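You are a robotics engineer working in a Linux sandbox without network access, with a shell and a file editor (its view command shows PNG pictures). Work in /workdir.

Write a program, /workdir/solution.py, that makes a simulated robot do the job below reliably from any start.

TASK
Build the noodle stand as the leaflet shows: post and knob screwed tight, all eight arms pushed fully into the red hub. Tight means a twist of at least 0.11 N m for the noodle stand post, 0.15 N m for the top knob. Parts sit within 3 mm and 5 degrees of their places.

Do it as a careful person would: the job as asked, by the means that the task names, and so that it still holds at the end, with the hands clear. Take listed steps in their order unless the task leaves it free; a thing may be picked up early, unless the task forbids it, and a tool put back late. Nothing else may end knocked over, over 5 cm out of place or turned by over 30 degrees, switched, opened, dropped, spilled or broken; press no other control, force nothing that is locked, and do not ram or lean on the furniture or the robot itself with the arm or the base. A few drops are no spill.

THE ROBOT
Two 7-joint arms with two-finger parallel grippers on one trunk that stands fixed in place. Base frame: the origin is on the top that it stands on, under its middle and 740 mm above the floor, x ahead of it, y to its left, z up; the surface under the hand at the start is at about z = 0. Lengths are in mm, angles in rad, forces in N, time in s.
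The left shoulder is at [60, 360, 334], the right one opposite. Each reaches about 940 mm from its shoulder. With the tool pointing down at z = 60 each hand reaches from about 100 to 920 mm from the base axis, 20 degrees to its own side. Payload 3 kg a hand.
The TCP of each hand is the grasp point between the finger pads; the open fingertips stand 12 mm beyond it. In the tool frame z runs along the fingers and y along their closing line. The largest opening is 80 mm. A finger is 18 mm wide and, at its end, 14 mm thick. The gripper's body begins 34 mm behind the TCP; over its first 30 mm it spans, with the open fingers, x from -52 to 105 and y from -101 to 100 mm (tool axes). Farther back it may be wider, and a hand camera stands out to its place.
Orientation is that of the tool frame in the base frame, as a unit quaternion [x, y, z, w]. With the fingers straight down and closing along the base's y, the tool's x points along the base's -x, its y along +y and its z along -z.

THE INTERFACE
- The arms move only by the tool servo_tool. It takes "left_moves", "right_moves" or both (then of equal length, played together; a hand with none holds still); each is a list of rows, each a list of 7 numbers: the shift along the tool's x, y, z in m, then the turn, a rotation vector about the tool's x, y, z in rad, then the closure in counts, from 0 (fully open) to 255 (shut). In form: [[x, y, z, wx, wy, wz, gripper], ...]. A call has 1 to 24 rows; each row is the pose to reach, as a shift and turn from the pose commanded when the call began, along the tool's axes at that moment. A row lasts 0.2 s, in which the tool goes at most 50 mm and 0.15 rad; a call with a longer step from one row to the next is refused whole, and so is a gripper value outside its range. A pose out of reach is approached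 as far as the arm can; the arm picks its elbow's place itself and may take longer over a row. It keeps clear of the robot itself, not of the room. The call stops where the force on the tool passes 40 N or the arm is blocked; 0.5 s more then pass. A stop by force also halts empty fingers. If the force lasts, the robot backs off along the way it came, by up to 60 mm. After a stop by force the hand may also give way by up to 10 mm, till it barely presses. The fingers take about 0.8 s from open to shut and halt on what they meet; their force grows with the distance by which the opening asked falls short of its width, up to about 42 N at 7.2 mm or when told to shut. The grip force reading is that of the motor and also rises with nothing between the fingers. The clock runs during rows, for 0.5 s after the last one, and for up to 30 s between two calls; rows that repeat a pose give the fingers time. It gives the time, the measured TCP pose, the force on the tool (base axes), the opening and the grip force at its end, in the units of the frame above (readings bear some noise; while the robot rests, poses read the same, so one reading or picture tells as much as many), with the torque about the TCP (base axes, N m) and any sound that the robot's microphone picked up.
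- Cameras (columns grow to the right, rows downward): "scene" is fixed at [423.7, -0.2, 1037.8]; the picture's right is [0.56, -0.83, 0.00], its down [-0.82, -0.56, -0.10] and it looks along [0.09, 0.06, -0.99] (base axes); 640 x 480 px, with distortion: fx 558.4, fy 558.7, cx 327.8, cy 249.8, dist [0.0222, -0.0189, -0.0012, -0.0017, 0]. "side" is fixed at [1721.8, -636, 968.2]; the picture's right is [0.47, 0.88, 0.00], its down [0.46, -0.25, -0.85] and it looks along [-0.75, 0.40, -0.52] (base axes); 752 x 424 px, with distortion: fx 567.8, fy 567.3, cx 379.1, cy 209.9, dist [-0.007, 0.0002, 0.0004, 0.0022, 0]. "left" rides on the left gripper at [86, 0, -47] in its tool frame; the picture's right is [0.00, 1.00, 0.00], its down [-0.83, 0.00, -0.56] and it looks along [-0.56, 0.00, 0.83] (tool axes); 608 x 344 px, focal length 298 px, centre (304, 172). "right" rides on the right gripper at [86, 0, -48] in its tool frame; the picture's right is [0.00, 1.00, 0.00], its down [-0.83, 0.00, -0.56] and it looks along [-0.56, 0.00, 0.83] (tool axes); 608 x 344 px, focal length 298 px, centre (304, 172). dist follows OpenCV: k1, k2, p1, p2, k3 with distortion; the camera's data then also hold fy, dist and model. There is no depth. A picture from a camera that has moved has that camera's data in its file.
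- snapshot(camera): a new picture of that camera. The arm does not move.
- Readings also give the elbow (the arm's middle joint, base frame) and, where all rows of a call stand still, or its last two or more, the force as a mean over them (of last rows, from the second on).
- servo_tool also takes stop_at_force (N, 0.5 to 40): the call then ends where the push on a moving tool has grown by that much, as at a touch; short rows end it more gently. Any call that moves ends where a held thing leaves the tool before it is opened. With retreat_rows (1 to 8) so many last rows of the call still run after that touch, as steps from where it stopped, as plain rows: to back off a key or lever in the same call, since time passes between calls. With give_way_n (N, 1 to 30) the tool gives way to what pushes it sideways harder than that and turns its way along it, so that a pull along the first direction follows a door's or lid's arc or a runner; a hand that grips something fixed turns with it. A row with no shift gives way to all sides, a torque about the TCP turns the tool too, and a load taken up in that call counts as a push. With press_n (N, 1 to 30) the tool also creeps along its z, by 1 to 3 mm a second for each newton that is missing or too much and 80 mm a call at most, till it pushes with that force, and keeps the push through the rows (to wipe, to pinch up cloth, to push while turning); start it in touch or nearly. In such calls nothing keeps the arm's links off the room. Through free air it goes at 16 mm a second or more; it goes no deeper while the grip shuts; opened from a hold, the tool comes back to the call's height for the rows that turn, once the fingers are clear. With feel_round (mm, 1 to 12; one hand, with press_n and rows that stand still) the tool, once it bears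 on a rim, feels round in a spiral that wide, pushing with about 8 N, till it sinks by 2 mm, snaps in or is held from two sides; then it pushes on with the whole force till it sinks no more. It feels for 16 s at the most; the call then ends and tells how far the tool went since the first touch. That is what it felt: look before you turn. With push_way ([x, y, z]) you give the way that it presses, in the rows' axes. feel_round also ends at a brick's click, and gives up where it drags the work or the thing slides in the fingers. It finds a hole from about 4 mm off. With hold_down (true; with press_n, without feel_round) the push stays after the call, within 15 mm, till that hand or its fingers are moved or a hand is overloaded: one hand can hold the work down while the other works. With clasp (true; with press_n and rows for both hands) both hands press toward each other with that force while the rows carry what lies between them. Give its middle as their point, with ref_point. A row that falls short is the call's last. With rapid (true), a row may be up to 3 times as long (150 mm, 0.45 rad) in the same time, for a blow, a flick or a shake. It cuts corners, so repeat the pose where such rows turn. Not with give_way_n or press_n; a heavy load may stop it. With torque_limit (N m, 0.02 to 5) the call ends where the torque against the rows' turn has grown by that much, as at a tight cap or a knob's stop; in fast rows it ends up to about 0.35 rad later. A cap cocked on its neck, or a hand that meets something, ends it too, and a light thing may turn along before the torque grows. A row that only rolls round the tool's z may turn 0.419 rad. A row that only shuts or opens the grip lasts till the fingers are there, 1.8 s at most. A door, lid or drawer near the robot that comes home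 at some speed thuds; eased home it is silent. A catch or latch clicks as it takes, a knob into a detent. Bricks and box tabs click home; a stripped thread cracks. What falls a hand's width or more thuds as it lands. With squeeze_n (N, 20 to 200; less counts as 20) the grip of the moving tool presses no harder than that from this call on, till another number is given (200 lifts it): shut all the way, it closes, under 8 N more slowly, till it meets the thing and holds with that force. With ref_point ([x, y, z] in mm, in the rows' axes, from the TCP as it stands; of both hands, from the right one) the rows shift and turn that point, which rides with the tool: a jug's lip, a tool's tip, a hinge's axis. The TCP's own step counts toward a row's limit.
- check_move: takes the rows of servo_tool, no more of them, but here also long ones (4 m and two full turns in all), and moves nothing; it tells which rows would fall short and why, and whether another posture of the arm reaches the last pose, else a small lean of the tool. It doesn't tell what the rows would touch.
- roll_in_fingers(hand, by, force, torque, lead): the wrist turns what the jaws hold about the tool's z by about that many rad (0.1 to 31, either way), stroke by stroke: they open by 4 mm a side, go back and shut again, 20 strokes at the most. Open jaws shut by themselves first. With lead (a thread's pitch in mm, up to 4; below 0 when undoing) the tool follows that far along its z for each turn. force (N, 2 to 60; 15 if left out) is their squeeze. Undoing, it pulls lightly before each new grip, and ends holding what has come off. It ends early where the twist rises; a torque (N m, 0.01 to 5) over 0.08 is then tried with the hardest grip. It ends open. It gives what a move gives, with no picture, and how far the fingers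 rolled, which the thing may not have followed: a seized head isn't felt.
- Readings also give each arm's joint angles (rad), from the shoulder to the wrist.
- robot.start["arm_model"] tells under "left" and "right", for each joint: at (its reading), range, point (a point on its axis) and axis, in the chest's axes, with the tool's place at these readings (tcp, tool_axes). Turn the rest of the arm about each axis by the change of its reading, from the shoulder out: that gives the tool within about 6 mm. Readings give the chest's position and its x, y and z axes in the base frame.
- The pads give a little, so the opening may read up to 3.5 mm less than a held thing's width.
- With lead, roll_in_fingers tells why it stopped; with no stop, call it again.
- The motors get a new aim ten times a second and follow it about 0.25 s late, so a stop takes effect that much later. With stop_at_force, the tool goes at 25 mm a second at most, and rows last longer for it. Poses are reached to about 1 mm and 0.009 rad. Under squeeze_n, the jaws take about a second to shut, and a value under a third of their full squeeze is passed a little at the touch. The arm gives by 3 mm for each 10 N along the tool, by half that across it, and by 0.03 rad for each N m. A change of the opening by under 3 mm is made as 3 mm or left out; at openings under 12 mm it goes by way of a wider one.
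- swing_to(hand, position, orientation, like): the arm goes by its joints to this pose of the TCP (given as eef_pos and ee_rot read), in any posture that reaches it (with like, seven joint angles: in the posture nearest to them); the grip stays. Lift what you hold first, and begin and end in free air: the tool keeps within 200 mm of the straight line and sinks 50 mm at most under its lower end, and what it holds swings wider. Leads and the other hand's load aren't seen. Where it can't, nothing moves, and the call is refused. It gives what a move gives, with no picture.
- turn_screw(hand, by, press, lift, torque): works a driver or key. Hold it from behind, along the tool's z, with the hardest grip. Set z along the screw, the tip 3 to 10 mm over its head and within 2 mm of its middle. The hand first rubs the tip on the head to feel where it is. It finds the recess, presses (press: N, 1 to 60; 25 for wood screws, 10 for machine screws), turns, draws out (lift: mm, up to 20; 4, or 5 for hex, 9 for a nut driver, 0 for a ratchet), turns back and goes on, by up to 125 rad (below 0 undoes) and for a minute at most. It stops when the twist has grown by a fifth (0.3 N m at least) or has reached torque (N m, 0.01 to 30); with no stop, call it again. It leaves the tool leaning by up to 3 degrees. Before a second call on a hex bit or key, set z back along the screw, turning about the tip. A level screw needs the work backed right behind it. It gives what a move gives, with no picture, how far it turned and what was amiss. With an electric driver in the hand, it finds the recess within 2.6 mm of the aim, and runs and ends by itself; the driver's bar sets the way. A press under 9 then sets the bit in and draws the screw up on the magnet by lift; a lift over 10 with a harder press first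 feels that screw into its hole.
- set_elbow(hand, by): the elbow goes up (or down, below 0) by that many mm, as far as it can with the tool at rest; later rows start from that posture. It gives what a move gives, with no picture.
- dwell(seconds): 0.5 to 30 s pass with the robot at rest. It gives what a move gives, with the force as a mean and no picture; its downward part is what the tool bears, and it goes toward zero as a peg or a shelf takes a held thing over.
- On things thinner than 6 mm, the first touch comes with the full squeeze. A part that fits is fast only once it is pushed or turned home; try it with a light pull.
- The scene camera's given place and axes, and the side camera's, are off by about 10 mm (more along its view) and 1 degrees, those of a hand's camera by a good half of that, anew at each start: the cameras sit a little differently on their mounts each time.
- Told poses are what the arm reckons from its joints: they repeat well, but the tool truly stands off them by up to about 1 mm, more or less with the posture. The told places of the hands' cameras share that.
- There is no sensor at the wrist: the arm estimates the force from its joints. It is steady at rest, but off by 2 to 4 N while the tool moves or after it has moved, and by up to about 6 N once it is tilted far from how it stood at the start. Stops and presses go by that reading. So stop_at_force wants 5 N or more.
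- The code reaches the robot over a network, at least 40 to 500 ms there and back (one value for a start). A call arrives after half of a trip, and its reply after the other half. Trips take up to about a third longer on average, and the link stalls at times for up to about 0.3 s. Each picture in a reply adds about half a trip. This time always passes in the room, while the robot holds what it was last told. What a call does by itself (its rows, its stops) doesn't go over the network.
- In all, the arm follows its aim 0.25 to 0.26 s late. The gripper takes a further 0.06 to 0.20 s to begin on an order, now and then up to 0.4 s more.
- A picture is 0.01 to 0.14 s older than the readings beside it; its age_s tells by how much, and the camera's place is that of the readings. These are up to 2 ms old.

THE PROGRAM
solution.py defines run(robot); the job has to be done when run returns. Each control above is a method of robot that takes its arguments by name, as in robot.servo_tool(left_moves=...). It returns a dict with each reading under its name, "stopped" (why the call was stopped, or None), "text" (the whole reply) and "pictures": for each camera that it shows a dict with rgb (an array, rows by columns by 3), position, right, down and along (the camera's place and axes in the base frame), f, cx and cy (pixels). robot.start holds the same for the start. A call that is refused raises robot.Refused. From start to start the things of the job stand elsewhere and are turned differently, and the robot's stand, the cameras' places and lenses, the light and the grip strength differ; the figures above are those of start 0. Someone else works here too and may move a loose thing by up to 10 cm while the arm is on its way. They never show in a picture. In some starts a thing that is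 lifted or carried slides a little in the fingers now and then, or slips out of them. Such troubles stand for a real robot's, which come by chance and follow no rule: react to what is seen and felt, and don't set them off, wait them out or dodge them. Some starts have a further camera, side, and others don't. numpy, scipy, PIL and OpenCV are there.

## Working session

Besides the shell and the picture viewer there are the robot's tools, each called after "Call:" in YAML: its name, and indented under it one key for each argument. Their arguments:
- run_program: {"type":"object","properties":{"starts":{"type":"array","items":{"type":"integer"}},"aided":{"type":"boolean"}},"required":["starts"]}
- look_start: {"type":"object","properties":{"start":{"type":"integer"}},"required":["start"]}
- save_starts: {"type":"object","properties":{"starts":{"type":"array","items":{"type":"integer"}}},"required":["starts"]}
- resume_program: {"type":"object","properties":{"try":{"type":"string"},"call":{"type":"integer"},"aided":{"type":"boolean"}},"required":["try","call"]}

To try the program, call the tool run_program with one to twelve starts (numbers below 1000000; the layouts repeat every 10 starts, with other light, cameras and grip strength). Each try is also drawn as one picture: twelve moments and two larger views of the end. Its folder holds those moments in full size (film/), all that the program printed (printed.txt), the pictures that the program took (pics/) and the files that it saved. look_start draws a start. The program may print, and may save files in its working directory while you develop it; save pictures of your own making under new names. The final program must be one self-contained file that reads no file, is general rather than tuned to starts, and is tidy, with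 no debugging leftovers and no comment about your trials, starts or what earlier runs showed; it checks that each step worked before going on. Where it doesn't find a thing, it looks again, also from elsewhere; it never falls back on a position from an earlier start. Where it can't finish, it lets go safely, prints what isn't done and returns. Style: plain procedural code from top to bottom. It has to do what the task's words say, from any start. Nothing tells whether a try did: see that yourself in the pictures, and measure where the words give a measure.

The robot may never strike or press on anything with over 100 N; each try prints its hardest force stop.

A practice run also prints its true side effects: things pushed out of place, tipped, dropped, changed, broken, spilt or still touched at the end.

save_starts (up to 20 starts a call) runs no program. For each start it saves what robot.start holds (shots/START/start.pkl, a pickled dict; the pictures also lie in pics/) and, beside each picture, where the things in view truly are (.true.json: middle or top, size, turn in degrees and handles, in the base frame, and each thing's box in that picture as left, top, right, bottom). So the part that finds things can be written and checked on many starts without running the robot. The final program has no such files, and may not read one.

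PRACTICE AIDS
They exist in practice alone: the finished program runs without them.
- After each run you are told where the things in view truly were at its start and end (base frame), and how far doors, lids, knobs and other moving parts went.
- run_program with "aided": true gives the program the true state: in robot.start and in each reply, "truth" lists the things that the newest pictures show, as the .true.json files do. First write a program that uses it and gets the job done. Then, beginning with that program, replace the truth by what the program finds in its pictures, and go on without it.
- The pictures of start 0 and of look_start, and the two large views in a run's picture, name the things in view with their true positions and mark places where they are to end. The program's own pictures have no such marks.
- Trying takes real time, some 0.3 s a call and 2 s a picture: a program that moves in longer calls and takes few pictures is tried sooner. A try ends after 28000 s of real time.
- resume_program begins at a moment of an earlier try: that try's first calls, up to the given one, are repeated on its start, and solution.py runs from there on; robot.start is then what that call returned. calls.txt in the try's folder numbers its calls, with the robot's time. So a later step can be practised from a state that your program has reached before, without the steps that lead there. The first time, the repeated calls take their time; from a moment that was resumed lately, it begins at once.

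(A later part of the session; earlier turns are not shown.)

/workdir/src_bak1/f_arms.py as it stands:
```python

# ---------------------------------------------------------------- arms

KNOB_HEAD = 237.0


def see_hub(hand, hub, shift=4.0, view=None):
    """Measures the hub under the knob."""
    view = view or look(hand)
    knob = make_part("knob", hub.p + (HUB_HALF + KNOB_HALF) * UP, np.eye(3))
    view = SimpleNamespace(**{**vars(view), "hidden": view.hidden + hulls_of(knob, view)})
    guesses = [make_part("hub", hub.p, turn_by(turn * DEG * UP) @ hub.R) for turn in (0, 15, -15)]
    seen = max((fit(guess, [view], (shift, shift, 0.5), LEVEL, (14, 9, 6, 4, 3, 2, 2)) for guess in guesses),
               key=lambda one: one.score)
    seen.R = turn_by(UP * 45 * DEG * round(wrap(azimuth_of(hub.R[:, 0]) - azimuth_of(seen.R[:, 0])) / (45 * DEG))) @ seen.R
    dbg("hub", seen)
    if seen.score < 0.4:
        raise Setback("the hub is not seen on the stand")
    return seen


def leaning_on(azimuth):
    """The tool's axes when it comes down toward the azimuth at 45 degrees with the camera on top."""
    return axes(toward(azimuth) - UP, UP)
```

```bash
cd /workdir && cat src/f_arms.py
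```

```text
# ---------------------------------------------------------------- arms

def hole_azimuth(hole):
    return azimuth_of(bot.stand.R[:, 0]) + hole * 45 * DEG


def seated_arm(hole):
    """An arm that is fully in its hole, where it droops a little."""
    way = toward(hole_azimuth(hole))
    axis = unit(0.04 * UP - way)
    return make_part("arm", bot.stand.p + HUB_FACE * way - (ARM_HALF - TENON) * axis, axes(axis, UP))


def butt_offsets(arm, views):
    """For each view that shows the arm's butt end, how much farther out it lies than it should."""
    for view in views:
        points, miss, slope, clear, _ = find_edges(arm, view, 8)
        rate = -slope @ arm.R[:, 2]
        end = ((points - arm.p) @ arm.R[:, 2] < 1 - ARM_HALF) & (rate * np.linalg.norm(arm.p - view.p) > 0.35 * view.f)
        if end.any():
            yield np.median(np.where(clear[end] > 0.5, miss[end] / rate[end], TENON))


def see_arm(hole, views):
    """Tells how well an arm fits what the views show at a hole, and how far it stands out."""
    seated = seated_arm(hole)
    views = [covered(view, bot.stand, on_stand("knob", KNOB_MIDDLE)) for view in views]
    seen = fit(seated, views, (3, 3, 0.5), (0.005, 0.005, 0.04))
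    seen.p += seen.R[:, 2] * ((seated.p - seen.p) @ seen.R[:, 2])
    return np.mean([match(seen, view)[0] for view in views]), min(butt_offsets(seen, views), default=0.0)


def count_arms(hand):
    """Looks at the stand from two sides and notes, for each filled hole, how far its arm stands out."""
    first, place = look_over(hand, 110), bot.stand.p
    views = [first, look_over(hand, 40)]
    first.p = first.p + bot.stand.p - place
    seen = {hole: see_arm(hole, views) for hole in range(8)}
    bot.arms = {hole: gap for hole, (score, gap) in seen.items() if score > 0.45}
    dbg("count", [(hole, round(score, 2), round(float(gap), 1)) for hole, (score, gap) in seen.items()])
    inserted()


def next_holes():
    """The free holes that complete the first cross, or else all free holes."""
    free = [hole for hole in range(8) if hole not in bot.arms]
    return [hole for hole in free if all((hole - other) % 2 == 0 for other in bot.arms)] or free


def turn_stand(hand, angle):
    """Turns the stand by its knob, clockwise so that no thread loosens, and undoes its creep over the table."""
    angle = min(angle, 110 * DEG)
    set_opening(hand, 70)
    azimuth = outward(hand, bot.stand.p) + SIDE[hand] * 100 * DEG + angle
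    go_over(hand, flat(bot.stand.p) + (KNOB_HEAD + 30) * UP, pointing_down(azimuth))
    see_stand(look(hand))
    move(hand, flat(bot.stand.p) + KNOB_HEAD * UP)
    grip(hand, 0)
    check_grip(hand, "knob")
    count = math.ceil(angle / 0.1)
    back = np.clip(flat(bot.home - bot.stand.p), -4, 4)
    x, y, _ = back @ aim(hand)[1]
    shares = np.linspace(0, 1, count + 1)
    play(hand, [(x * s, y * s, -1.5, 0, 0, angle * s) for s in shares] + [(x, y, 0, 0, 0, angle)] * 2)
    grip(hand, 70)
    bot.stand.p, bot.stand.R = bot.stand.p + back, turn_by(-angle * UP) @ bot.stand.R
    rise(hand, CLEAR_Z)


def room_for(hand, p, R, angle=0.0):
    """How far a hand that points down at p, and its wrist, keep from the stand, were that turned by the angle."""
    points = np.array([bot.stand.p + HUB_FACE * toward(n * 45 * DEG) for n in range(8)]
                      + [bot.stand.p + r * toward(hole_azimuth(hole) - angle)
                         for hole in bot.arms for r in range(50, 190, 15)])
    x, y, _ = ((points - p) @ pointing_down(azimuth_of(R[:, 0]))).T
    ahead, aside, _ = ((points - p + 207 * R[:, 2]) @ pointing_down(outward(hand, p))).T
    return min(np.maximum(abs(x - 25) - 85, abs(y) - 102).min(),
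               np.maximum(abs(ahead + 98) - 63, abs(aside * SIDE[hand] - 22) - 110).min(), 15.0)


def make_room(hand, part):
    """Turns the stand if one of its arms lies in the way of the hand that is to come down on a part."""
    p, R, _ = grip_pose(hand, part)
    for _ in range(4 if bot.arms else 0):
        angle = max(np.arange(0, 360, 5) * DEG, key=lambda turn: room_for(hand, p, R, turn))
        dbg("room", room_for(hand, p, R), angle / DEG, room_for(hand, p, R, angle))
        if room_for(hand, p, R, angle) < room_for(hand, p, R) + 8:
            return
        turn_stand(hand, angle)
        count_arms(hand)


def entry_turn(holder):
    """How far the way into the hub has to turn from straight across the holding hand for the other one to reach."""
    hand, away = OTHER[holder], outward(holder, bot.stand.p)
    turns = SIDE[hand] * np.arange(0, 37, 4) * DEG
    return min(turns, key=lambda turn: max(710, shoulder_distance(hand, bot.stand.p + 180 * toward(away + turn))))


def present_hole(holder, wanted):
    """Turns one of the wanted holes to where the other hand can get at it, and gives that hole."""
    for _ in range(6):
        count_arms(holder)
        goal = outward(holder, bot.stand.p) + entry_turn(holder)
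        angles = {hole: (hole_azimuth(hole) - goal + 7 * DEG) % (2 * math.pi) - 7 * DEG for hole in wanted()}
        if not angles:
            raise Setback("the stand's arms are not as they were")
        hole = min(angles, key=angles.get)
        if angles[hole] < 7 * DEG:
            return hole
        turn_stand(holder, angles[hole])
    raise Setback("the stand does not turn")


def hold_stand(holder):
    """Grips the knob with the hand leaning back as far as its wrist allows, which leaves room for the other one."""
    p = flat(bot.stand.p) + KNOB_HEAD * UP
    away = toward(outward(holder, p) + entry_turn(holder) / 2)
    R = axes(away * math.tan((28 + shoulder_distance(holder, p) / 30) * DEG) - UP, UP)
    grip(holder, 70)
    swing(holder, p - 55 * away + 95 * UP, R)
    if not can_reach(holder, p, R):
        dbg("backing off")
        place = aim(OTHER[holder])[0]
        move(OTHER[holder], place + 45 * unit(flat(place - p)), within=25)
    move(holder, p - 30 * R[:, 2], R)
    move(holder, p, R)
    grip(holder, 0)
    check_grip(holder, "knob")


def leave_stand(holder):
    grip(holder, 70)
    p, R = aim(holder)
    move(holder, p - 60 * R[:, 2] + 45 * UP, within=25)


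def side_view(hand):
    """The other hand's view, from low down, of the arm before its hole, set right by the hub that it shows too."""
    view = covered(look(OTHER[hand]), on_stand("knob", KNOB_MIDDLE), *map(seated_arm, bot.arms))
    hub = fit(bot.stand, [view], (2, 2, 2), FIXED, (6, 4, 3, 2, 2))
    dbg("side", hub, hub.p - bot.stand.p)
    if hub.score < 0.4:
        raise Setback("the hub is not seen from the side")
    view.hidden += finger_hulls(hand, view)
    view.p = view.p + bot.stand.p - hub.p
    return in_tool_axes(view, hand)


def top_view(hand):
    """The holding hand's view of the arm before its hole; wood does not show against the foot."""
    view = look(OTHER[hand])
    see_stand(view)
    return in_tool_axes(covered(view, on_stand("foot", 0)), hand)


def slide_in(hand, hole):
    """Lines the held arm up with a hole, has the other hand hold the stand, and pushes the arm home."""
    def at(tip, above=0.0):
        azimuth = hole_azimuth(hole)
        p = bot.stand.p + (tip + ARM_HALF) * toward(azimuth) + above * UP
        return carry_pose(hand, p, -toward(azimuth), pointing_down(azimuth))

    def tip_distance():
        return np.linalg.norm(flat(point_on(carried(hand), ARM_HALF) - bot.stand.p))

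    holder, azimuth = OTHER[hand], hole_azimuth(hole)
    across = outward(holder, bot.stand.p) + SIDE[holder] * 105 * DEG + entry_turn(holder) / 2
    elevation = (20 + 6 * abs(bot.variation)) * DEG
    move(holder, *look_pose(bot.stand.p + 50 * toward(azimuth), across, elevation, 330), within=25)
    rise(hand, HUB_MIDDLE + 55)
    move(hand, *at(100, 55))
    move(hand, *at(100))
    fit_held(hand, [side_view(hand)], 1)
    move(hand, *at(92))
    side = side_view(hand)
    fit_held(hand, [side], 1)
    hold_stand(holder)
    for above in (0, 0, 1.5, -1.5):
        move(hand, *at(40, above))
        fit_held(hand, [side, top_view(hand)], 3)
        dbg("front", point_on(carried(hand), ARM_HALF) - bot.stand.p)
        move(hand, *at(34, above))
        travel(hand, *at(19, above), step=1.5, stop_at_force=7)
        dbg("entered", tip_distance())
        if tip_distance() < 23:
            push_home(hand, hole, at(SEAT - 4, above)[0])
            dbg("pushed", tip_distance())
            let_go(hand, 40)
            return
        move(hand, *at(46, above))
    raise Setback("the arm does not go into the hole")


def push_home(hand, hole, p):
    """Pushes toward the hub, to p and a little farther if need be, till the hand feels the arm seated."""
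    way = toward(hole_azimuth(hole))
    R = aim(hand)[1]
    for farther in (0, 2, 4, 6):
        stopped = travel(hand, p - farther * way, R, step=2)
        dbg("push", farther, np.array(bot.reading[hand + "_contact_force"]) @ way)
        if stopped or np.array(bot.reading[hand + "_contact_force"]) @ way > 6:
            return


def push_butt(hand, hole):
    """Pushes an arm that sits in its hole home with the shut fingers."""
    way, R = toward(hole_azimuth(hole)), pointing_down(hole_azimuth(hole))
    touch = bot.stand.p + (SEAT + 2 * ARM_HALF + 9) * way - 6 * UP
    set_opening(hand, 0)
    go_over(hand, touch + 25 * way, R)
    push_home(hand, hole, touch - 3 * way)
    move(hand, touch + 25 * way, R)
    set_opening(hand, 40)


def mount_arm():
    if len(bot.arms) == 8:
        return
    hand = fetch("arm")
    holder, p = OTHER[hand], aim(hand)[0]
    away = flat(p - bot.stand.p)
    move(hand, p + max(0, 325 - np.linalg.norm(away)) * unit(away), within=25)
    hole = present_hole(holder, next_holes)
    slide_in(hand, hole)
    rise(hand, HUB_MIDDLE + 50)
    park(hand)
    view = look(holder)
    see_stand(view)
    score = see_arm(hole, [view])[0]
    dbg("mounted", hole, score)
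    inserted()
    leave_stand(holder)
    if score < 0.45:
        raise Setback("the arm did not stay in its hole")
    bot.arms[hole] = 0.0


def standing_out():
    """The holes whose arms seem to stand out; an arm that was felt to be home a second time is doubted less."""
    return [hole for hole, gap in bot.arms.items() if gap > (4.0 if hole in bot.pushed_again else 1.9)]


def check_arms():
    """Tells whether all eight arms are fully in; if one stands out, pushes it home."""
    park("right")
    count_arms("left")
    suspects = standing_out()
    if suspects:
        hole = present_hole("left", lambda: suspects)
        hold_stand("left")
        push_butt("right", hole)
        bot.pushed_again.add(hole)
        park("right")
        leave_stand("left")
    return len(bot.arms) == 8 and not suspects
```

```bash
cd /workdir && cat src/d_pick.py src/g_main.py
```

```text
# ---------------------------------------------------------------- finding parts

def survey():
    """Finds the foot and the way the boards face, and sets both hands' cameras right."""
    for hand in HANDS:
        park(hand)
    view = room_view()
    feet = detect("foot", [view])
    if not feet:
        raise Setback("the foot is not seen")
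    arms = detect("arm", [view])
    bot.front = wrap(np.angle(sum(np.exp(2j * azimuth_of(arm.R[:, 2])) for arm in arms)) / 2 + 90 * DEG, math.pi)
    foot = make_part("foot", on_level(view, project(view, feet[0].p[None]), 0)[0], np.eye(3))
    room_shift = -foot.p
    for hand in HANDS:
        bot.shift[hand] = np.zeros(3)
        seen = calibrate(hand, foot)
        if hand == "left":
            foot.p = flat(seen.p)
        elif np.linalg.norm(seen.p - foot.p) > 6:
            raise Setback("the hands do not agree on the foot's place")
        bot.shift[hand] = foot.p - seen.p
        park(hand)
    bot.stand, bot.room_shift = foot, room_shift + foot.p
    note_hints(view)
    dbg("survey", bot.front / DEG, bot.stand, bot.shift, bot.room_shift)


def note_hints(view):
    """Notes where the room's camera shows things like the parts."""
    for kind in ("post", "hub", "knob", "arm"):
        bot.hints[kind] = detect(kind, [view], 0.45)
        for part in bot.hints[kind]:
            part.p = on_level(view, project(view, part.p[None]), 24)[0] + bot.room_shift


def hand_for(p):
    return "left" if (p - bot.stand.p) @ toward(own_side("left")) > 0 else "right"


def urgency(part):
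    """Orders parts: prints on the leaflet last, those in a tight spot first, then hand by hand from the stand out."""
    hand, away = hand_for(part.p), part.p - bot.stand.p
    return away @ toward(bot.front) < -200, cramp(hand, part.p) == 0, SIDE[hand], np.linalg.norm(flat(away))


def look_round(hand, p):
    """Two views of a place from a safe height."""
    views = []
    for turn in (-30, 30):
        turn += 8 * bot.variation + (45 if shoulder_distance(hand, p) < 520 else 135)
        place = look_pose(p, outward(hand, p) + SIDE[hand] * turn * DEG, 58 * DEG, 360)
        if not views:
            go_over(hand, *place)
        views.append(look_from(hand, *place))
    return views


def likely_places(kind):
    """Where to look for a part: where it was seen, where the room's camera shows it now, then all round the stand."""
    for anew in (False, True):
        if anew:
            for hand in HANDS:
                park(hand)
            note_hints(room_view())
        for hint in sorted(bot.hints[kind], key=urgency):
            bot.hints[kind] = [other for other in bot.hints[kind] if other is not hint]
            yield hint.p
    for ahead, aside in ((0, 240), (0, -240), (130, 60), (130, -60), (-130, 100), (-130, -100), (0, 420), (0, -420)):
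        yield flat(bot.stand.p) + ahead * toward(bot.front) + aside * toward(own_side("left")) + 20 * UP


def seek(kind):
    """Finds a loose part of the kind; gives the hand for it, the part and the views that show it."""
    for p in likely_places(kind):
        hand = hand_for(p)
        park(OTHER[hand])
        views = look_round(hand, p)
        parts = detect(kind, views) or detect(kind, views[::-1])
        dbg("seek", p, parts)
        if parts:
            part = min(parts, key=lambda one: np.linalg.norm(one.p - p))
            return hand_for(part.p), part, views
    raise Setback(f"no loose {kind} is to be seen")


# ---------------------------------------------------------------- taking parts

def is_lying(part):
    return abs(part.R[2, 2]) < 0.7


def cramp(hand, p):
    """How far the tool has to lean toward the shoulder at a place that lies too near it."""
    return max(0.0, 320 - shoulder_distance(hand, p)) / 3.8 * DEG


def grip_pose(hand, part):
    """The tool's pose that takes the part from above, and the opening for it."""
    axis = part.R[:, 2]
    if part.kind in ("arm", "post"):
        along, width = (-36, 28) if part.kind == "arm" else (0, 46)
        if part.kind == "arm" and cramp(hand, point_on(part, along)) > 0:
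            along = 28
        p, R = point_on(part, along), axes(axis * axis[2] - UP, -axis)
        p[2] = max(p[2], 13.5 if p[2] < (10.5 if part.kind == "arm" else 17.5) else 22.5)
    else:
        side = outward(hand, part.p) + math.pi if cramp(hand, part.p) > 0 else bot.front
        if part.kind == "hub":
            p, width = part.p + 3 * UP, 76
            side += wrap(azimuth_of(part.R[:, 0]) - side, 45 * DEG)
        else:
            p, width = part.p + (7 if axis[2] > 0 else 16) * UP, 54
        R = pointing_down(side)
    lean = cramp(hand, p) * np.sign(-R[:, 0] @ toward(outward(hand, p)))
    return p, R @ turn_by((0, lean, 0)), width


def refit(part, views):
    turn = (0.1, 0.1, 0.1) if is_lying(part) else LEVEL if part.kind == "hub" else FIXED
    return fit(part, views, (8, 8, 8), turn, (9, 6, 4, 3, 2, 2))


def take(hand, part, views):
    """Comes down on a part, checking its place on the way, grips it and lifts it off."""
    for height in (120, 45):
        p, R, width = grip_pose(hand, part)
        set_opening(hand, width)
        if height > 100:
            go_over(hand, p + height * UP, R)
        move(hand, p + height * UP, R)
        views = views[-2:] + [look(hand)]
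        part = refit(part, views)
        dbg("take", height, part)
        if part.score < 0.5:
            raise Setback(f"the {part.kind} is no longer where it was")
    p, R, width = grip_pose(hand, part)
    move(hand, p + 24 * UP, R)
    if travel(hand, p, R, stop_at_force=7) and pose(hand)[0][2] > p[2] + 5:
        raise Setback(f"something lies in the way beside the {part.kind}")
    move(hand, pose(hand)[0] + UP if bot.reading["stopped"] else p, R)
    close_on(hand, part)
    rise(hand, 70)
    see_held(hand)


GRIP_WIDTHS = {"post": (22, 28), "hub": (54, 60), "knob": (18, 34), "arm": (7.5, 13.5)}


def has_grip(hand, kind):
    least, most = GRIP_WIDTHS[kind]
    return bot.closure[hand] == 255 and least < opening(hand) < most


def check_grip(hand, kind):
    if not has_grip(hand, kind):
        raise Setback(f"the {hand} hand does not hold the {kind}")


def close_on(hand, part):
    """Shuts the fingers, which draw the part to their middle, and notes its pose in the tool's axes."""
    grip(hand, 0)
    check_grip(hand, part.kind)
    held = in_frame(part, *pose(hand))
    held.p[1] -= point_on(held, -held.p @ held.R[:, 2])[1]
    if part.kind == "arm":
        held.p[1], held.R = 0.0, axes(held.R[:, 2] * (1, 0, 1), held.R[:, 0])
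    bot.held[hand] = held


def let_go(hand, width):
    grip(hand, width)
    bot.held[hand] = None


def carried(hand):
    """The held part in the base frame."""
    return from_frame(bot.held[hand], *pose(hand))


def in_tool_axes(view, hand):
    p, R = pose(hand)
    return SimpleNamespace(**{**vars(view), "p": R.T @ (view.p - p), "R": R.T @ view.R})


def fit_held(hand, views, sideways):
    """Measures how a part now lies in the fingers: it may have slid along the pads or tipped between them."""
    held, best = bot.held[hand], None
    check_grip(hand, held.kind)
    for tip in (0, 4, -4, 8, -8, 13, -13):
        guess = from_frame(held, np.zeros(3), turn_by((0, tip * DEG, 0)))
        seen = fit(guess, views, (4, sideways, 4), (0.02, 0.1, 0.02), (14, 10, 7, 5, 3, 2, 2))
        best = seen if best is None or seen.score > best.score + 0.03 else best
        if best.score > 0.7:
            break
    dbg("held", held, "->", best, in_truth(hand))
    if best.score < 0.4:
        raise Setback(f"the {held.kind} is not seen in the {hand} hand")
    bot.held[hand] = best


def see_held(hand):
    fit_held(hand, [in_tool_axes(look(hand), hand)], 1)


def carry_pose(hand, p, way, R):
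    """The tool's pose, leaned from R no more than need be, with the held part at p and its z along the way."""
    held = bot.held[hand]
    return tool_pose_for(held, p, turn_by(turn_between(R @ held.R[:, 2], way)) @ R @ held.R)


# ---------------------------------------------------------------- from hand to hand

def withdraw(hand, width, distance=70):
    let_go(hand, width)
    p, R = pose(hand)
    move(hand, p - distance * R[:, 2], within=25)


def see_offered(taker):
    part = fit(carried(OTHER[taker]), [look(taker)], (3, 3, 3), (0.03, 0.03, 0.03))
    dbg("offered", carried(OTHER[taker]), "->", part)
    truth(part.kind)
    check_grip(OTHER[taker], part.kind)
    if part.score < 0.3:
        raise Setback(f"the {part.kind} is not seen between the hands")
    return part


def pass_post(giver):
    """Stands the post upright in the air and takes it by its top with the other hand, the stud against the palm."""
    taker = OTHER[giver]
    middle = bot.stand.p + 30 * toward(own_side(giver)) + 190 * UP
    level = axes(toward(own_side(taker)), -UP)
    rise(giver, 150)
    move(giver, *carry_pose(giver, middle, UP, level))
    see_held(giver)
    move(giver, *carry_pose(giver, middle, UP, level))
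    R = pointing_down(own_side(taker))
    set_opening(taker, 50)
    go_over(taker, point_on(carried(giver), POST_HALF + POST_STUD + 30), R, 340)
    post = see_offered(taker)
    R = axes(-post.R[:, 2], R[:, 0])
    top = point_on(post, POST_HALF + POST_STUD - PALM)
    move(taker, top + 8 * post.R[:, 2], R)
    travel(taker, top - 4 * post.R[:, 2], R, step=1.5, stop_at_force=5)
    close_on(taker, post)
    bot.held[taker].p[2] = POST_HALF + POST_STUD - PALM
    withdraw(giver, 60, 90)
    park(giver)


def pass_across(giver):
    """Passes a part between hands that face each other: an arm goes by its butt end, a knob by its head."""
    taker = OTHER[giver]
    way, ahead = np.array([0.0, SIDE[giver], 0.0]), toward(0)
    park(taker)
    rise(giver, CLEAR_Z)
    swing(giver, MEETING + 100 * way, pointing_down(0))
    move(giver, MEETING, axes(-way, ahead))
    see_held(giver)

    def grip_on(part):
        axis = part.R[:, 2]
        if part.kind == "knob":
            return point_on(part, 8), axes(-axis, -UP)
        return point_on(part, -38), axes(way - axis * (axis @ way), -axis)

    set_opening(taker, 56)
    p, R = grip_on(carried(giver))
    swing(taker, p - 200 * way, pointing_down(0 if bot.held[giver].kind == "arm" else azimuth_of(-way)))
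    move(taker, p - 50 * R[:, 2], R)
    part = see_offered(taker)
    p, R = grip_on(part)
    move(taker, p - 25 * R[:, 2], R)
    move(taker, p, R, within=3, step=10)
    close_on(taker, part)
    withdraw(giver, 56)
    for hand in (giver, taker):
        move(hand, MEETING + 200 * SIDE[hand] * toward(90 * DEG), pointing_down(0), within=25)
    park(giver)
    swing(taker, MEETING + 300 * SIDE[taker] * toward(90 * DEG), pointing_down(SIDE[taker] * 90 * DEG))
    see_held(taker)


def is_ready(held):
    """Whether a part lies in the fingers so that it can be mounted."""
    if held.kind == "arm":
        return held.p[0] < -20 and held.R[0, 2] < -0.9
    return held.kind == "hub" or held.R[2, 2] < -0.6


def fetch(kind):
    """Gets a part of the kind into a hand, gripped so that it can be mounted, and gives that hand."""
    hand = next((hand for hand in HANDS if bot.held[hand]), None)
    if hand is None:
        hand, part, views = seek(kind)
        park(OTHER[hand])
        make_room(hand, part)
        take(hand, part, views)
    if is_ready(bot.held[hand]):
        return hand
    if kind == "post":
        pass_post(hand)
    else:
        pass_across(hand)
    return OTHER[hand]

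# ---------------------------------------------------------------- the job

def wake(robot):
    bot.robot, bot.reading = robot, robot.start
    bot.closure, bot.shift, bot.mount, bot.told, bot.aim, bot.camera, bot.held = {}, {}, {}, {}, {}, {}, {}
    bot.stand, bot.placed, bot.arms, bot.pushed_again, bot.hints = None, set(), {}, set(), {}
    for hand in HANDS:
        bot.closure[hand], bot.shift[hand], bot.mount[hand], bot.held[hand] = 0, np.zeros(3), np.zeros(6), None
        note_pose(hand)
        bot.aim[hand] = bot.told[hand]
        view = make_view(robot.start["pictures"][hand])
        bot.camera[hand] = in_frame(make_part("camera", view.p, view.R), *bot.told[hand])


def clear_hands():
    """Draws both hands back and parks them; only a loose part stays in the fingers."""
    for hand in HANDS:
        if bot.held[hand] and (bot.held[OTHER[hand]] or not has_grip(hand, bot.held[hand].kind)):
            bot.held[hand] = None
    for hand in sorted(HANDS, key=lambda one: bot.held[one] is None):
        if not bot.held[hand]:
            grip(hand, max(opening(hand) + 14, 30))
        p, R = aim(hand)
        if p[2] < CLEAR_Z - 10 or R[2, 2] > -0.7:
            travel(hand, p - 40 * R[:, 2], R)
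    for hand in sorted(HANDS, key=lambda one: -pose(one)[1][2, 2] < 0.9):
        park(hand)


def put_down(hand):
    """Lowers a held part onto the hand's board, or as near to it as it touches down, and lets go."""
    part, R = bot.held[hand], level_tool(hand)
    depth = max((piece @ part.R.T + part.p)[:, 2].max() for piece in SHAPES[part.kind])
    p = flat(bot.stand.p) + 310 * toward(own_side(hand)) + (max(depth, 12) + 10) * UP
    go_over(hand, p + 45 * UP, R)
    travel(hand, p, R, step=3, stop_at_force=5)
    let_go(hand, opening(hand) + 16)


def persist(step):
    """Runs a step till it works out, looking at the stand anew and from other sides after each setback."""
    for bot.variation in (0, 1, -1, 2, -2):
        try:
            if bot.variation:
                clear_hands()
            if bot.variation and bot.stand:
                (count_arms if "knob" in bot.placed else look_over)("right" if bot.held["left"] else "left")
                clear_hands()
            return step()
        except (Setback, bot.robot.Refused) as trouble:
            dbg("SETBACK", step.__name__, trouble)
            print(f"setback: {trouble}")
    raise Setback("gave up")


def build(first=0):
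    """Does the steps in their order and gives what is left undone."""
    steps = {"finding the foot": survey, "post": mount_post, "hub": mount_hub, "knob": mount_knob}
    undone = [*steps, "arms"]
    try:
        for name, step in steps.items():
            if 5 - len(undone) >= first:
                persist(step)
                checkpoint(6 - len(undone))
            undone.remove(name)
        for _ in range(20):
            if len(bot.arms) < 8:
                persist(mount_arm)
                checkpoint(4 + len(bot.arms))
            elif persist(check_arms):
                return []
    except Setback:
        pass
    return undone


def leave():
    """Ends with both hands empty and clear of the stand."""
    clear_hands()
    for hand in HANDS:
        if bot.held[hand]:
            put_down(hand)
            park(hand)


def do_job(first=0):
    undone = build(first)
    for _ in range(3):
        try:
            leave()
            break
        except (Setback, bot.robot.Refused) as trouble:
            dbg("SETBACK leave", trouble)
            print(f"setback: {trouble}")
    checkpoint(13)
    print(f"not done: {', '.join(undone)} ({len(bot.arms)} of 8 arms are in)" if undone else "the stand is built")
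```

```bash
cd /workdir && cat src/e_post.py src/dev.py; cat exp/full.py build.py res.sh sm.sh ctx.sh
```

```text
# ---------------------------------------------------------------- watching the stand

def on_stand(kind, z):
    return make_part(kind, flat(bot.stand.p) + z * UP, np.eye(3))


def offsets(spacing, radius):
    """Level offsets that cover a disc, ring by ring from its middle."""
    yield np.zeros(3)
    for ring in range(1, int(radius / spacing) + 1):
        for n in range(6 * ring):
            yield ring * spacing * toward((n + 0.5) * 60 * DEG / ring)


def see_stand(view, radius=12):
    """Measures the stand by its foot, its foot and post, or its crown, seeking up to radius from where it was."""
    was, best = bot.stand, None
    spacing = 14 * np.linalg.norm(was.p - view.p) / view.f
    turns, give, enough = ((0, 15, -15), LEVEL, 0.55) if was.kind == "crown" else ((0,), FIXED, 0.7)
    for offset in offsets(spacing, radius):
        for turn in turns:
            seen = make_part(was.kind, was.p + offset, turn_by(turn * DEG * UP) @ was.R)
            for reaches in ((14, 9, 6), (4, 3, 2, 2)):
                knob = make_part("knob", flat(seen.p) + KNOB_MIDDLE * UP, np.eye(3))
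                shown = covered(view, knob) if "knob" in bot.placed else view
                seen = fit(seen, [shown], (spacing, spacing, 0.3), give, reaches)
            best = seen if best is None or seen.score > best.score else best
        if best.score > enough:
            break
    dbg("stand", best)
    if best.score < 0.42:
        raise Setback("the stand is not where it was")
    yaw = azimuth_of(was.R[:, 0])
    best.R = axes(UP, toward(yaw + wrap(azimuth_of(best.R[:, 0]) - yaw, 45 * DEG)))
    best.p[2] = was.p[2]
    bot.stand = best


def look_over(hand, turn=90):
    """Looks down on the whole stand from the hand's side and measures it."""
    target = flat(bot.stand.p) + (HUB_MIDDLE if "post" in bot.placed else 120) * UP
    azimuth = outward(hand, target) + SIDE[hand] * (turn + 45 + 10 * bot.variation) * DEG
    go_over(hand, *look_pose(target, azimuth, 56 * DEG, 330))
    view = look(hand)
    see_stand(view, 120)
    return view


def height_error(hand, kind, z):
    """How far a part on the stand sits above its place, from two sides; None if it is not there."""
    views = [look_over(hand, turn) for turn in (40, 130)]
    seen = fit(on_stand(kind, z), views, (2, 2, 10), LEVEL if kind == "hub" else FIXED)
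    dbg("height", seen, seen.p[2] - z)
    truth(kind)
    return seen.p[2] - z if seen.score > 0.3 else None


# ---------------------------------------------------------------- post, hub and knob

def turn_about(hand, point, angle, step, **options):
    """Turns the tool clockwise about the vertical through a point and tells why it stopped, if it did."""
    p, R = aim(hand)
    count = math.ceil(abs(angle) / step - 1e-6)
    turns = [-UP * angle * (n + 1) / count for n in range(count)]
    rows = [(*(R.T @ (turn_by(turn) - np.eye(3)) @ (p - point)), *(R.T @ turn)) for turn in turns]
    return play(hand, rows, **options)


def downward(hand, force):
    """The options with which a leaning tool presses straight down."""
    return {"press_n": force, "push_way": (aim(hand)[1].T @ -UP).tolist()}


def lower_onto(hand, half, stud_top):
    """Slides the held part, whose bottom lies half below its middle, a little way over the stud."""
    kind = bot.held[hand].kind
    R = pointing_down(own_side(hand) if kind == "hub" else wrist_middle(hand, bot.stand.p) + 140 * DEG)

    def over(height, offset=np.zeros(3)):
        return carry_pose(hand, flat(bot.stand.p + offset) + (stud_top + half + height) * UP, UP, R)

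    def see_below():
        view = look(hand)
        view.hidden += hulls_of(carried(hand), view)
        see_stand(view, 30)

    go_over(hand, *over(25), z=over(25)[0][2])
    see_below()
    for offset in [np.zeros(3), *offsets(1.2, 2.5)]:
        see_held(hand)
        move(hand, *over(8, offset))
        see_below()
        move(hand, *over(2.5, offset))
        play(hand, [STILL] * 12, **downward(hand, 6))
        check_grip(hand, kind)
        bottom = point_on(carried(hand), -half)
        dbg("peck", offset, bottom - flat(bot.stand.p))
        if bottom[2] < stud_top - 3.2:
            return
        rise(hand, over(14)[0][2])
    raise Setback(f"the {kind} does not go over the stud")


def level_tool(hand):
    return pointing_down(azimuth_of(aim(hand)[1][:, 0]))


def roll(hand, angle, step, **options):
    count = min(24, math.ceil(abs(angle) / step))
    return play(hand, [(0, 0, 0, 0, 0, angle * (n + 1) / count) for n in range(count)], **options)


def let_go_of_twist(hand):
    """Opens the fingers and gives the twist that they bore; the arm rests, so its reading's error drops out."""
    twist = bot.reading[hand + "_wrist_torque"][2]
    let_go(hand, opening(hand) + 12)
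    return twist - bot.reading[hand + "_wrist_torque"][2]


def start_thread(hand):
    """Turns the held part onto its stud and lets go; gives the height at which to grip it again."""
    kind = bot.held[hand].kind
    for _ in range(2):
        turn_about(hand, from_frame(bot.held[hand], *aim(hand)).p, min(2.8, roll_left(hand, 1)), 0.14,
                   **downward(hand, 6))
    bot.stand.p[:2] = carried(hand).p[:2]
    dbg("started", carried(hand))
    let_go_of_twist(hand)
    bot.placed.add(kind)
    return pose(hand)[0][2] + 1.5


def screw_home(hand, kind, z):
    """Turns a part, stroke by stroke with the open hand round it, till it bears a tight thread's twist."""
    twist = 0.0
    for _ in range(18):
        near = twist > 0.08
        move(hand, flat(bot.stand.p) + (z + 4) * UP, level_tool(hand))
        roll(hand, -min(1.2 if near else 6, roll_left(hand, -1)), 0.35)
        move(hand, flat(bot.stand.p) + z * UP, level_tool(hand))
        grip(hand, 0)
        check_grip(hand, kind)
        if near or roll(hand, roll_left(hand, 1) - 0.3, 0.2, press_n=9, torque_limit=0.4):
            roll(hand, 0.2, 0.02, press_n=13)
        bot.stand.p[:2] = pose(hand)[0][:2]
        z = max(z - 1.0, pose(hand)[0][2] + 0.5)
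        twist = let_go_of_twist(hand)
        dbg("twist", twist)
        if twist > 0.21:
            rise(hand, CLEAR_Z)
            return
    raise Setback(f"the {kind} does not get tight")


def screw_on(kind, half, middle, stud_top, grip_z):
    """Mounts the post or the knob; one that already sits on its stud is only screwed on."""
    hand = "left"
    error = height_error(hand, kind, middle) if kind in bot.placed else None
    if error is None:
        bot.placed.discard(kind)
        hand = fetch(kind)
        lower_onto(hand, half, stud_top)
        z = start_thread(hand)
    else:
        z = grip_z + max(error, 0) + 1.5
        set_opening(hand, 60)
        go_over(hand, flat(bot.stand.p) + (z + 4) * UP, pointing_down(wrist_middle(hand, bot.stand.p)))
    screw_home(hand, kind, z)
    error = height_error(hand, kind, middle)
    if error is None or error > 2.5:
        raise Setback(f"the {kind} is not screwed down")


def mount_post():
    screw_on("post", POST_HALF, BOSS_TOP + POST_HALF, FOOT_STUD_TOP, POST_TOP + POST_STUD - PALM)
    bot.stand.kind, bot.home = "stand", bot.stand.p.copy()


def mount_hub():
    hand = "left"
    if "hub" not in bot.placed:
        hand = fetch("hub")
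        lower_onto(hand, HUB_HALF, POST_TOP + POST_STUD)
        p, R = aim(hand)
        travel(hand, p + (HUB_MIDDLE + 3 - carried(hand).p[2]) * UP, R, step=4, stop_at_force=7)
        play(hand, [STILL] * 6, **downward(hand, 6))
        let_go(hand, 76)
        bot.placed.add("hub")
        rise(hand, CLEAR_Z)
    error = height_error(hand, "hub", HUB_MIDDLE)
    if error is None:
        bot.placed.discard("hub")
    if error is None or error > 2.5:
        raise Setback("the hub does not sit on the post")
    bot.stand = on_stand("crown", HUB_MIDDLE)


def mount_knob():
    screw_on("knob", KNOB_HALF, KNOB_MIDDLE, POST_TOP + POST_STUD, KNOB_HEAD)


# ================================================================ development only
import pickle, os, sys, time, traceback
np.set_printoptions(precision=2, suppress=True, linewidth=170)
DEV = SimpleNamespace(calls=0, truth={}, t0=0, views=[])


LOG = open("log.txt", "w", buffering=1)


def log(*args):
    print(*args, file=LOG)


def _fmt(a):
    if isinstance(a, SimpleNamespace) and hasattr(a, "kind"):
        return f"<{a.kind} {np.round(a.p, 1).tolist()} " + (f"yaw{azimuth_of(a.R[:, 0]) / DEG:.1f}" if a.kind in ("hub", "crown") and a.R[2, 2] > .999 else f"z{np.round(a.R[:, 2], 3).tolist()}") + f" s{a.score:.2f}>"
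    if isinstance(a, (list, tuple)):
        return "[" + ", ".join(map(_fmt, a)) + "]"
    if isinstance(a, float):
        return f"{a:.3f}"
    return str(a)


def dbg(*args):
    log(f"@{DEV.calls}", *map(_fmt, args))


def truth(*names):
    for t in DEV.truth:
        if any(n in t["name"] for n in names):
            log("      truth", t["name"], t["centre"], t["yaw"], t["tilt"], t["foot_top_z"])


class Spy:
    def __init__(self, robot):
        self._r, self.start, self.Refused = robot, robot.start, robot.Refused

    def __getattr__(self, name):
        def call(**kw):
            r = getattr(self._r, name)(**kw)
            DEV.calls += 1
            DEV.truth = r.get("truth", DEV.truth)
            for h in HANDS:
                if h + "_joint angles" in r:
                    q = np.array(r[h + "_joint angles"])
                    lim = np.array(bot.robot.start["arm_model"][h]["range"])
                    m = np.minimum(q - lim[:, 0], lim[:, 1] - q)
                    if (h + "_moves" in kw or kw.get("hand") == h) and (m.min() < 0.08 or abs(q[2]) > 0.9):
                        log(f"@{DEV.calls} EDGE {h} j{m.argmin() + 1} {m.min():.2f} q3 {q[2]:.2f} in",
                            *[f.name for f in traceback.extract_stack()[-6:-1] if f.name not in ("play", "travel", "move")])
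            if name == "snapshot":
                pic = r["pictures"][kw["camera"]]
                log(f"   {DEV.calls} snap {kw['camera']}")
                os.makedirs("meta", exist_ok=True)
                pickle.dump((kw["camera"], pic, {k: v for k, v in bot.reading.items() if k not in ("pictures", "truth", "arm_model")},
                             dict(bot.mount), dict(bot.shift), r.get("truth"), dict(bot.camera)), open(f"meta/{DEV.calls:03d}.pkl", "wb")) if KEEP_VIEWS else None
            elif "time_s" in r:
                for h in HANDS:
                    if h + "_moves" in kw or kw.get("hand") == h or name == "dwell":
                        extra = [l for l in r["text"].split("\n") if l and not l.startswith(("left_", "right_", "chest", "time_s", "left joints", "right joints"))]
                        opts = {k: v for k, v in kw.items() if not k.endswith("_moves") and k not in ("push_way", "position", "orientation", "like")} if name == "servo_tool" else name
                        log(f"   {DEV.calls} {r['time_s']} {h[0]}{len(kw.get(h + '_moves', []))} {r[h + '_eef_pos']} F{r[h + '_contact_force']} T{r[h + '_wrist_torque']}"
                              f" w{r[h + '_gripper_width']} q{r[h + '_joint angles'][2]},{r[h + '_joint angles'][4]},{r[h + '_joint angles'][5]},{r[h + '_joint angles'][6]}", opts or "", "|", " / ".join(extra)[:330])
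            return r
        return call


def checkpoint(tag):
    state = {k: v for k, v in vars(bot).items() if k not in ("robot", "reading")}
    pickle.dump((state, DEV.calls, bot.robot.start["arm_model"]), open(f"state_{tag}.pkl", "wb"))
    dbg("CHECKPOINT", tag)


def restore(robot, path):
    state, DEV.calls, model = pickle.load(open(path, "rb"))
    vars(bot).update(state)
    if bot.stand.kind == "hub":
        bot.stand.kind = "crown"
    bot.robot = Spy(robot)
    bot.robot.start = {**robot.start, "arm_model": model}
    bot.reading = robot.start
    if "left_eef_pos" not in robot.start:
        bot.reading = bot.robot.dwell(seconds=0.5)
        DEV.calls -= 1


KEEP_VIEWS = True


def inserted():
    hub = [t for t in DEV.truth if 'hub' in t['name']]
    if not hub:
        return
    c, out = np.array(hub[0]['centre']), []
    for t in DEV.truth:
        if 'drying' in t['name'] and t['centre'][2] > 100:
            d = np.array(t['centre']) - c
            out.append(f"az{azimuth_of(d) / DEG:.1f} r{np.hypot(*d[:2]):.1f} z{t['centre'][2]:.0f} t{t['tilt']}")
    log("      ARMS hub", c, hub[0]['yaw'], hub[0]['tilt'], "|", "; ".join(out))


def in_truth(hand):
    p, R = pose(hand)
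    near = [t for t in DEV.truth if bot.held[hand].kind in t['name'].replace('arm hub', 'hub') and np.linalg.norm(t['centre'] - p) < 110]
    near.sort(key=lambda t: np.linalg.norm(t['centre'] - carried(hand).p))
    return f"TRUE {np.round(R.T @ (near[0]['centre'] - p), 1)} t{near[0]['tilt']}" if near else ""


def resume(robot, path, first):
    restore(robot, path)
    vars(bot).setdefault("pushed_again", set())
    vars(bot).setdefault("home", bot.stand.p.copy())
    do_job(first)
def run(robot):
    wake(Spy(robot))
    do_job()
"""build.py dev EXPFILE | final"""
import sys,glob,re
parts=sorted(glob.glob('/workdir/src/[a-z]_*.py'))
text='\n'.join(open(f).read().rstrip('\n')+'\n' for f in parts)
if sys.argv[1]=='dev':
    text+=open('/workdir/src/dev.py').read()+'\n\n'+open(sys.argv[2]).read()
else:
    text=''.join(l for l in text.splitlines(True) if not re.match(r'\s*(dbg|truth|checkpoint|inserted)\(',l))
open('/workdir/solution.py','w').write(text)
compile(text,'solution.py','exec'); print(len(text.splitlines()),'lines')
#!/bin/bash
# res.sh RUN STEP : build a resume from checkpoint STEP of RUN
d=$(ls -d /workdir/runs/$1*)
cat > /workdir/exp/res.py <<E
def run(robot):
    resume(robot, "$d/state_$2.pkl", $2)
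E
cd /workdir && python3 build.py dev exp/res.py; basename $d; grep "CHECKPOINT $2\$" $d/log.txt
#!/bin/bash
# sm.sh RUN : one-line summaries
for d in /workdir/runs/$1*; do echo "== $(basename $d) last: $(grep CHECKPOINT $d/log.txt | tail -1)  pecks $(grep -c ' peck ' $d/log.txt) entries $(grep -c ' entered ' $d/log.txt) pushes $(grep -c ' pushed ' $d/log.txt) butts $(grep -c ' butt' $d/log.txt)"
grep -E "SETBACK|refused" $d/log.txt | cut -c1-${2:-170} | head -8
grep ARMS $d/log.txt | tail -1 | sed -e 's/az[-0-9.]* //g' -e 's/ *ARMS//'; done
for d in /workdir/runs/$1*; do echo -n "$(basename $d): back $(grep -c 'backing off' $d/log.txt) reach $(grep -c 'of reach' $d/log.txt) EDGE:"; grep EDGE $d/log.txt | awk '{k=$3" "($5<0.08?$4:"q3")" "$(NF-1)"/"$NF; c[k]++} END{for(k in c) printf " %s x%d;",k,c[k]}'; echo; done
#!/bin/bash
# ctx.sh RUN K N [W]: N lines before the K-th setback
f=$(ls -d /workdir/runs/$1*)/log.txt
n=$(grep -n SETBACK $f | sed -n "$2p" | cut -d: -f1)
sed -n "$((n-$3)),$((n+${5:-0}))p" $f | grep -v ' snap ' | sed -e 's/ T\[[^]]*\]//' | cut -c1-${4:-330}
```

```bash
cd /workdir && cat src/b_vision.py
```

```text
# ---------------------------------------------------------------- seeing

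def rings(*profile, count=48, start=0.0):
    """Corner points of a convex body of revolution, from (height, radius) pairs."""
    angle = start + np.arange(count) * 2 * math.pi / count
    return np.vstack([np.column_stack([r * np.cos(angle), r * np.sin(angle), np.full(count, float(h))])
                      for h, r in profile])


HUB_CORNER = HUB_FACE / math.cos(math.pi / 8)
SHAPES = {
    "foot": [rings((3, 83), (4.5, 85), (13.6, 85), (18, 80), (21, 60), count=96)],
    "post": [rings((-80, 11.5), (-78.5, 13), (78.7, 13), (80, 11.7))],
    "hub": [rings((-13, HUB_CORNER), (13, HUB_CORNER), count=8, start=math.pi / 8)],
    "knob": [rings((-19, 11), (-3, 11)), rings((-3, 11), (0, 14.5), (2, 16), (10, 16), (13, 15.2), (19, 8.5))],
    "arm": [rings((-84, 3.5), (-80, 6), (66, 6), count=24), rings((66, 4), (82.5, 4), (84, 2.7), count=24)],
}
# The stand is known by foot and post, later by its crown: the hub's outline and that of its top face.
SHAPES["stand"] = SHAPES["foot"] + [SHAPES["post"][0] + (BOSS_TOP + POST_HALF) * UP]
SHAPES["crown"] = SHAPES["hub"] + [SHAPES["hub"][0][8:]]
# Least and greatest length and width of a part's patch, laid on the table.
PATCH_SIZES = {"foot": (145, 215, 140, 195), "post": (135, 200, 19, 42), "hub": (46, 100, 26, 80),
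               "knob": (24, 70, 22, 46), "arm": (130, 200, 6, 19)}


def make_view(picture):
    """A picture with its colours measured against the grey of the table, and its camera."""
    rgb = picture["rgb"].astype(np.float32)
    some = cv2.blur(rgb, (5, 5))[::4, ::4].reshape(-1, 3) + 1e-3
    red, green, blue = some.T
    grey = (green > 90) & (green < 225) & (abs(red / green - 0.98) < 0.11) & (abs(blue / green - 0.94) < 0.13)
    if grey.sum() > 200:
        rgb *= 180 / np.median(some[grey], axis=0)
    red, green, blue = cv2.split(rgb)
    R = np.column_stack([picture["right"], picture["down"], picture["along"]])
    return SimpleNamespace(p=np.array(picture["position"], float), R=turn_by(turn_of(R)), f=picture["f"],
                           centre=np.array([picture["cx"], picture["cy"]]) - 0.5, rgb=rgb, hidden=[],
                           wood=green - blue + 0.15 * (red - green), red=red - 1.25 * green + 0.25 * blue)


def remounted(view, mount):
    """The view with its camera shifted (mount[:3]) and turned (mount[3:]) along its own axes."""
    return SimpleNamespace(**{**vars(view), "p": view.p + view.R @ mount[:3], "R": view.R @ turn_by(mount[3:])})


def project(view, points):
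    local = (points - view.p) @ view.R
    return local[..., :2] / np.maximum(local[..., 2:], 5.0) * view.f + view.centre


def on_level(view, pixels, z):
    rays = np.column_stack([(pixels - view.centre) / view.f, np.ones(len(pixels))]) @ view.R.T
    return view.p + rays * ((z - view.p[2]) / np.minimum(rays[:, 2:], -1e-3))


def sample(image, pixels):
    return map_coordinates(image, [pixels[..., 1], pixels[..., 0]], order=1, mode="nearest")


def hull_of(pixels):
    """The convex hull of pixels: its corners' numbers, its corners and its sides' outward normals."""
    index = cv2.convexHull(pixels.astype(np.float32), returnPoints=False)[:, 0]
    corners = pixels[index]
    sides = np.roll(corners, -1, axis=0) - corners
    normals = np.column_stack([sides[:, 1], -sides[:, 0]]) / (np.linalg.norm(sides, axis=1, keepdims=True) + 1e-9)
    return index, corners, normals


def outside(pixels, hull, margin):
    _, corners, normals = hull
    return (pixels @ normals.T - np.sum(corners * normals, axis=1)).max(axis=1) > margin


def hulls_of(part, view):
    return [hull_of(project(view, piece @ part.R.T + part.p)) for piece in SHAPES[part.kind]]


def covered(view, *parts):
    """The view without what lies before or behind the parts."""
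    return SimpleNamespace(**{**vars(view), "hidden": view.hidden + [h for p in parts for h in hulls_of(p, view)]})


def outline(part, view):
    """Points on the part's outline that the view should show, their normals, and what share they are of it."""
    hulls = hulls_of(part, view)
    points, normals, total = [], [], 0
    for piece, hull in zip(SHAPES[part.kind], hulls):
        index, corners, normal = hull
        lengths = np.linalg.norm(np.roll(corners, -1, axis=0) - corners, axis=1)
        ends = np.cumsum(lengths)
        along = np.arange(0.5, ends[-1], max(2.5, ends[-1] / 600))
        side = np.searchsorted(ends, along)
        share = (1 - (ends[side] - along) / lengths[side])[:, None]
        world = piece[index] @ part.R.T + part.p
        depth = np.maximum((world - view.p) @ view.R[:, 2], 5.0)[:, None]
        a, b = (1 - share) / depth[side], share / np.roll(depth, -1, axis=0)[side]
        point = (a * world[side] + b * np.roll(world, -1, axis=0)[side]) / (a + b)
        pixels = project(view, point)
        keep = np.ones(len(point), bool)
        for other in hulls:
            if other is not hull and part.kind != "crown":
                keep &= outside(pixels, other, 1.0)
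        total += keep.sum()
        keep &= np.all((pixels > 3) & (pixels < np.array(view.wood.shape[::-1]) - 4), axis=1)
        for other in view.hidden:
            keep &= outside(pixels, other, 3.0)
        points.append(point[keep])
        normals.append(normal[side][keep])
    points = np.vstack(points)
    return points, np.vstack(normals), len(points) / max(total, 1)


def find_edges(part, view, reach):
    """Seeks the part's edge across its outline, up to reach pixels away.

    Gives the outline's points, the pixels by which the edge lies farther out, how that changes
    when a point moves, how clear each edge is (0 to 1) and the share of the outline in view.
    """
    points, normals, shown = outline(part, view)
    steps = np.arange(-reach - 1.5, reach + 1.51, 0.25)
    lines = project(view, points)[:, None] + normals[:, None] * steps[None, :, None]
    colour = view.red if part.kind in ("hub", "crown") else view.wood
    fall = -4 * gaussian_filter1d(sample(colour, lines), 3, axis=1, order=1)
    peaks = (fall[:, 1:-1] >= fall[:, :-2]) & (fall[:, 1:-1] > fall[:, 2:])
    merit = np.where(peaks, fall[:, 1:-1] * np.exp(-(steps[1:-1] / reach) ** 2), -1.0)
    row, best = np.arange(len(points)), merit.argmax(axis=1) + 1
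    before, top, after = fall[row, best - 1], fall[row, best], fall[row, best + 1]
    miss = steps[best] + 0.125 * np.clip((before - after) / np.minimum(before - 2 * top + after, -1e-6), -1, 1)
    clear = np.clip((top - 1.5) / 3.5, 0, 1) * (merit[row, best - 1] > 0)
    local = (points - view.p) @ view.R
    inward = -np.sum(normals * local[:, :2], axis=1) / local[:, 2]
    slope = (np.column_stack([normals, inward]) * view.f / local[:, 2:]) @ view.R.T
    return points, miss, slope, clear, shown


def edge_weights(miss, clear, reach):
    return clear / (1 + (miss / max(0.4, reach / 3)) ** 2)


def match(part, view):
    """The share of the part's visible outline that lies on an edge, and the share that is visible."""
    _, miss, _, clear, shown = find_edges(part, view, 2.5)
    return (float(np.mean(clear * np.exp(-(miss / 1.2) ** 2))) if len(miss) > 8 else 0.0), shown


def fit(part, views, shift=(15, 15, 15), turn=(0.2, 0.2, 0.2), reaches=(9, 6, 4, 3, 2, 2)):
    """Moves the part till its outline lies on the edges in all views.

    shift and turn tell how far off the given pose may be, along and about the base's axes.
    """
    stiffness = np.diag(4 / (np.concatenate([shift, turn]) + 1e-5) ** 2)
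    moved, fitted = np.zeros(6), make_part(part.kind, part.p, part.R)
    for reach in reaches:
        normal, pull = stiffness.copy(), -stiffness @ moved
        for view in views:
            points, miss, slope, clear, _ = find_edges(fitted, view, reach)
            J = np.hstack([slope, np.cross(points - fitted.p, slope)])
            weighted = J.T * edge_weights(miss, clear, reach)
            normal += weighted @ J
            pull += weighted @ miss
        moved += np.linalg.solve(normal, pull)
        fitted = make_part(part.kind, part.p + moved[:3], turn_by(moved[3:]) @ part.R)
    fitted.score = min(match(fitted, view)[0] for view in views)
    return fitted


# How far a fit may turn a part: about the vertical only, or not at all.
LEVEL, FIXED = (0, 0, 0.3), (0, 0, 0)


def patches(view, kind):
    """Middles and long directions of the patches that have about the part's colour and size."""
    colour = cv2.GaussianBlur(view.red if kind == "hub" else view.wood, (0, 0), 0.7)
    shortest, longest, narrowest, widest = PATCH_SIZES[kind]
    found = []
    for level in (36, 48) if kind == "hub" else (29, 23, 36, 44):
        mask = colour > level
        if kind == "hub":
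            mask &= view.wood < 0.45 * view.red
        for contour in cv2.findContours(mask.astype(np.uint8), cv2.RETR_LIST, cv2.CHAIN_APPROX_NONE)[0]:
            if len(contour) < 20:
                continue
            rim = on_level(view, contour[:, 0].astype(float), 24.0)[:, :2].astype(np.float32)
            (x, y), (length, width), angle = cv2.minAreaRect(rim)
            if length < width:
                length, width, angle = width, length, angle + 90
            middle = np.array([x, y, 0.0])
            if (shortest < length < longest and narrowest < width < widest
                    and cv2.contourArea(rim) > 0.55 * length * width
                    and all(np.linalg.norm(middle - other) > 8 for other, _ in found)):
                found.append((middle, angle * DEG))
    return found


def brass_is_at_bottom(post, view):
    """Brass is far less blue than wood."""
    facing = axes(post.R[:, 2], view.p - post.p)
    band = np.array([(13 * math.cos(a), 13 * math.sin(a), h) for a in np.linspace(-0.9, 0.9, 9) for h in (69, 73, 77)])
    blueness = []
    for end in (-1, 1):
        pixels = project(view, (band * (1, 1, end)) @ facing.T + post.p)
        blueness.append(np.median(sample(view.rgb[..., 2], pixels) / (sample(view.rgb[..., 1], pixels) + 1)))
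    return blueness[0] < blueness[1]


def best_pose(kind, middle, direction, views):
    """Tries the ways in which a part may rest on the patch of the first view and gives the one that fits best."""
    def at(z):
        return on_level(views[0], project(views[0], middle + 24 * UP)[None], z)[0]

    def lying(azimuth):
        return axes(toward(azimuth), UP)

    if kind == "foot":
        guesses = [(make_part(kind, at(11) - 11 * UP, np.eye(3)), FIXED)]
    elif kind in ("arm", "post"):
        guesses = [(make_part(kind, at(24), lying(direction + a)), (0.05, 0.05, 0.1)) for a in (0, math.pi)]
    elif kind == "hub":
        guesses = [(make_part(kind, at(20), axes(UP, toward(a * DEG))), LEVEL) for a in (0, 15, 30)]
        guesses += [(make_part(kind, at(33), lying(direction + a * DEG)), LEVEL) for a in range(0, 180, 30)]
    else:
        guesses = [(make_part(kind, at(24), axes(z, toward(0))), FIXED) for z in (UP, -UP)]
        guesses += [(make_part(kind, at(20), lying(a * DEG)), (0.1, 0.1, 0.3)) for a in range(0, 360, 45)]
    fits = []
    for guess, turn in guesses:
        first = fit(guess, views[:1], (15, 15, 3), turn, (12, 8, 5, 3))
        fits.append(fit(first, views, (20, 20, 20), turn, (12, 9, 6, 4, 3, 2, 2)))
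    part = max(fits, key=lambda one: one.score)
    if kind == "post" and not brass_is_at_bottom(part, views[0]):
        part.R = part.R * (1, -1, -1)
    return part


def detect(kind, views, least_score=0.55):
    """All parts of a kind that rest on the table or on low things and show in all views."""
    found = []
    for middle, direction in patches(views[0], kind):
        part = best_pose(kind, middle, direction, views)
        if part.score > least_score and -25 < part.p[2] < 70:
            found.append(part)
    found.sort(key=lambda part: -part.score)
    return [part for n, part in enumerate(found) if all(np.linalg.norm(part.p - q.p) > 9 for q in found[:n])]
```

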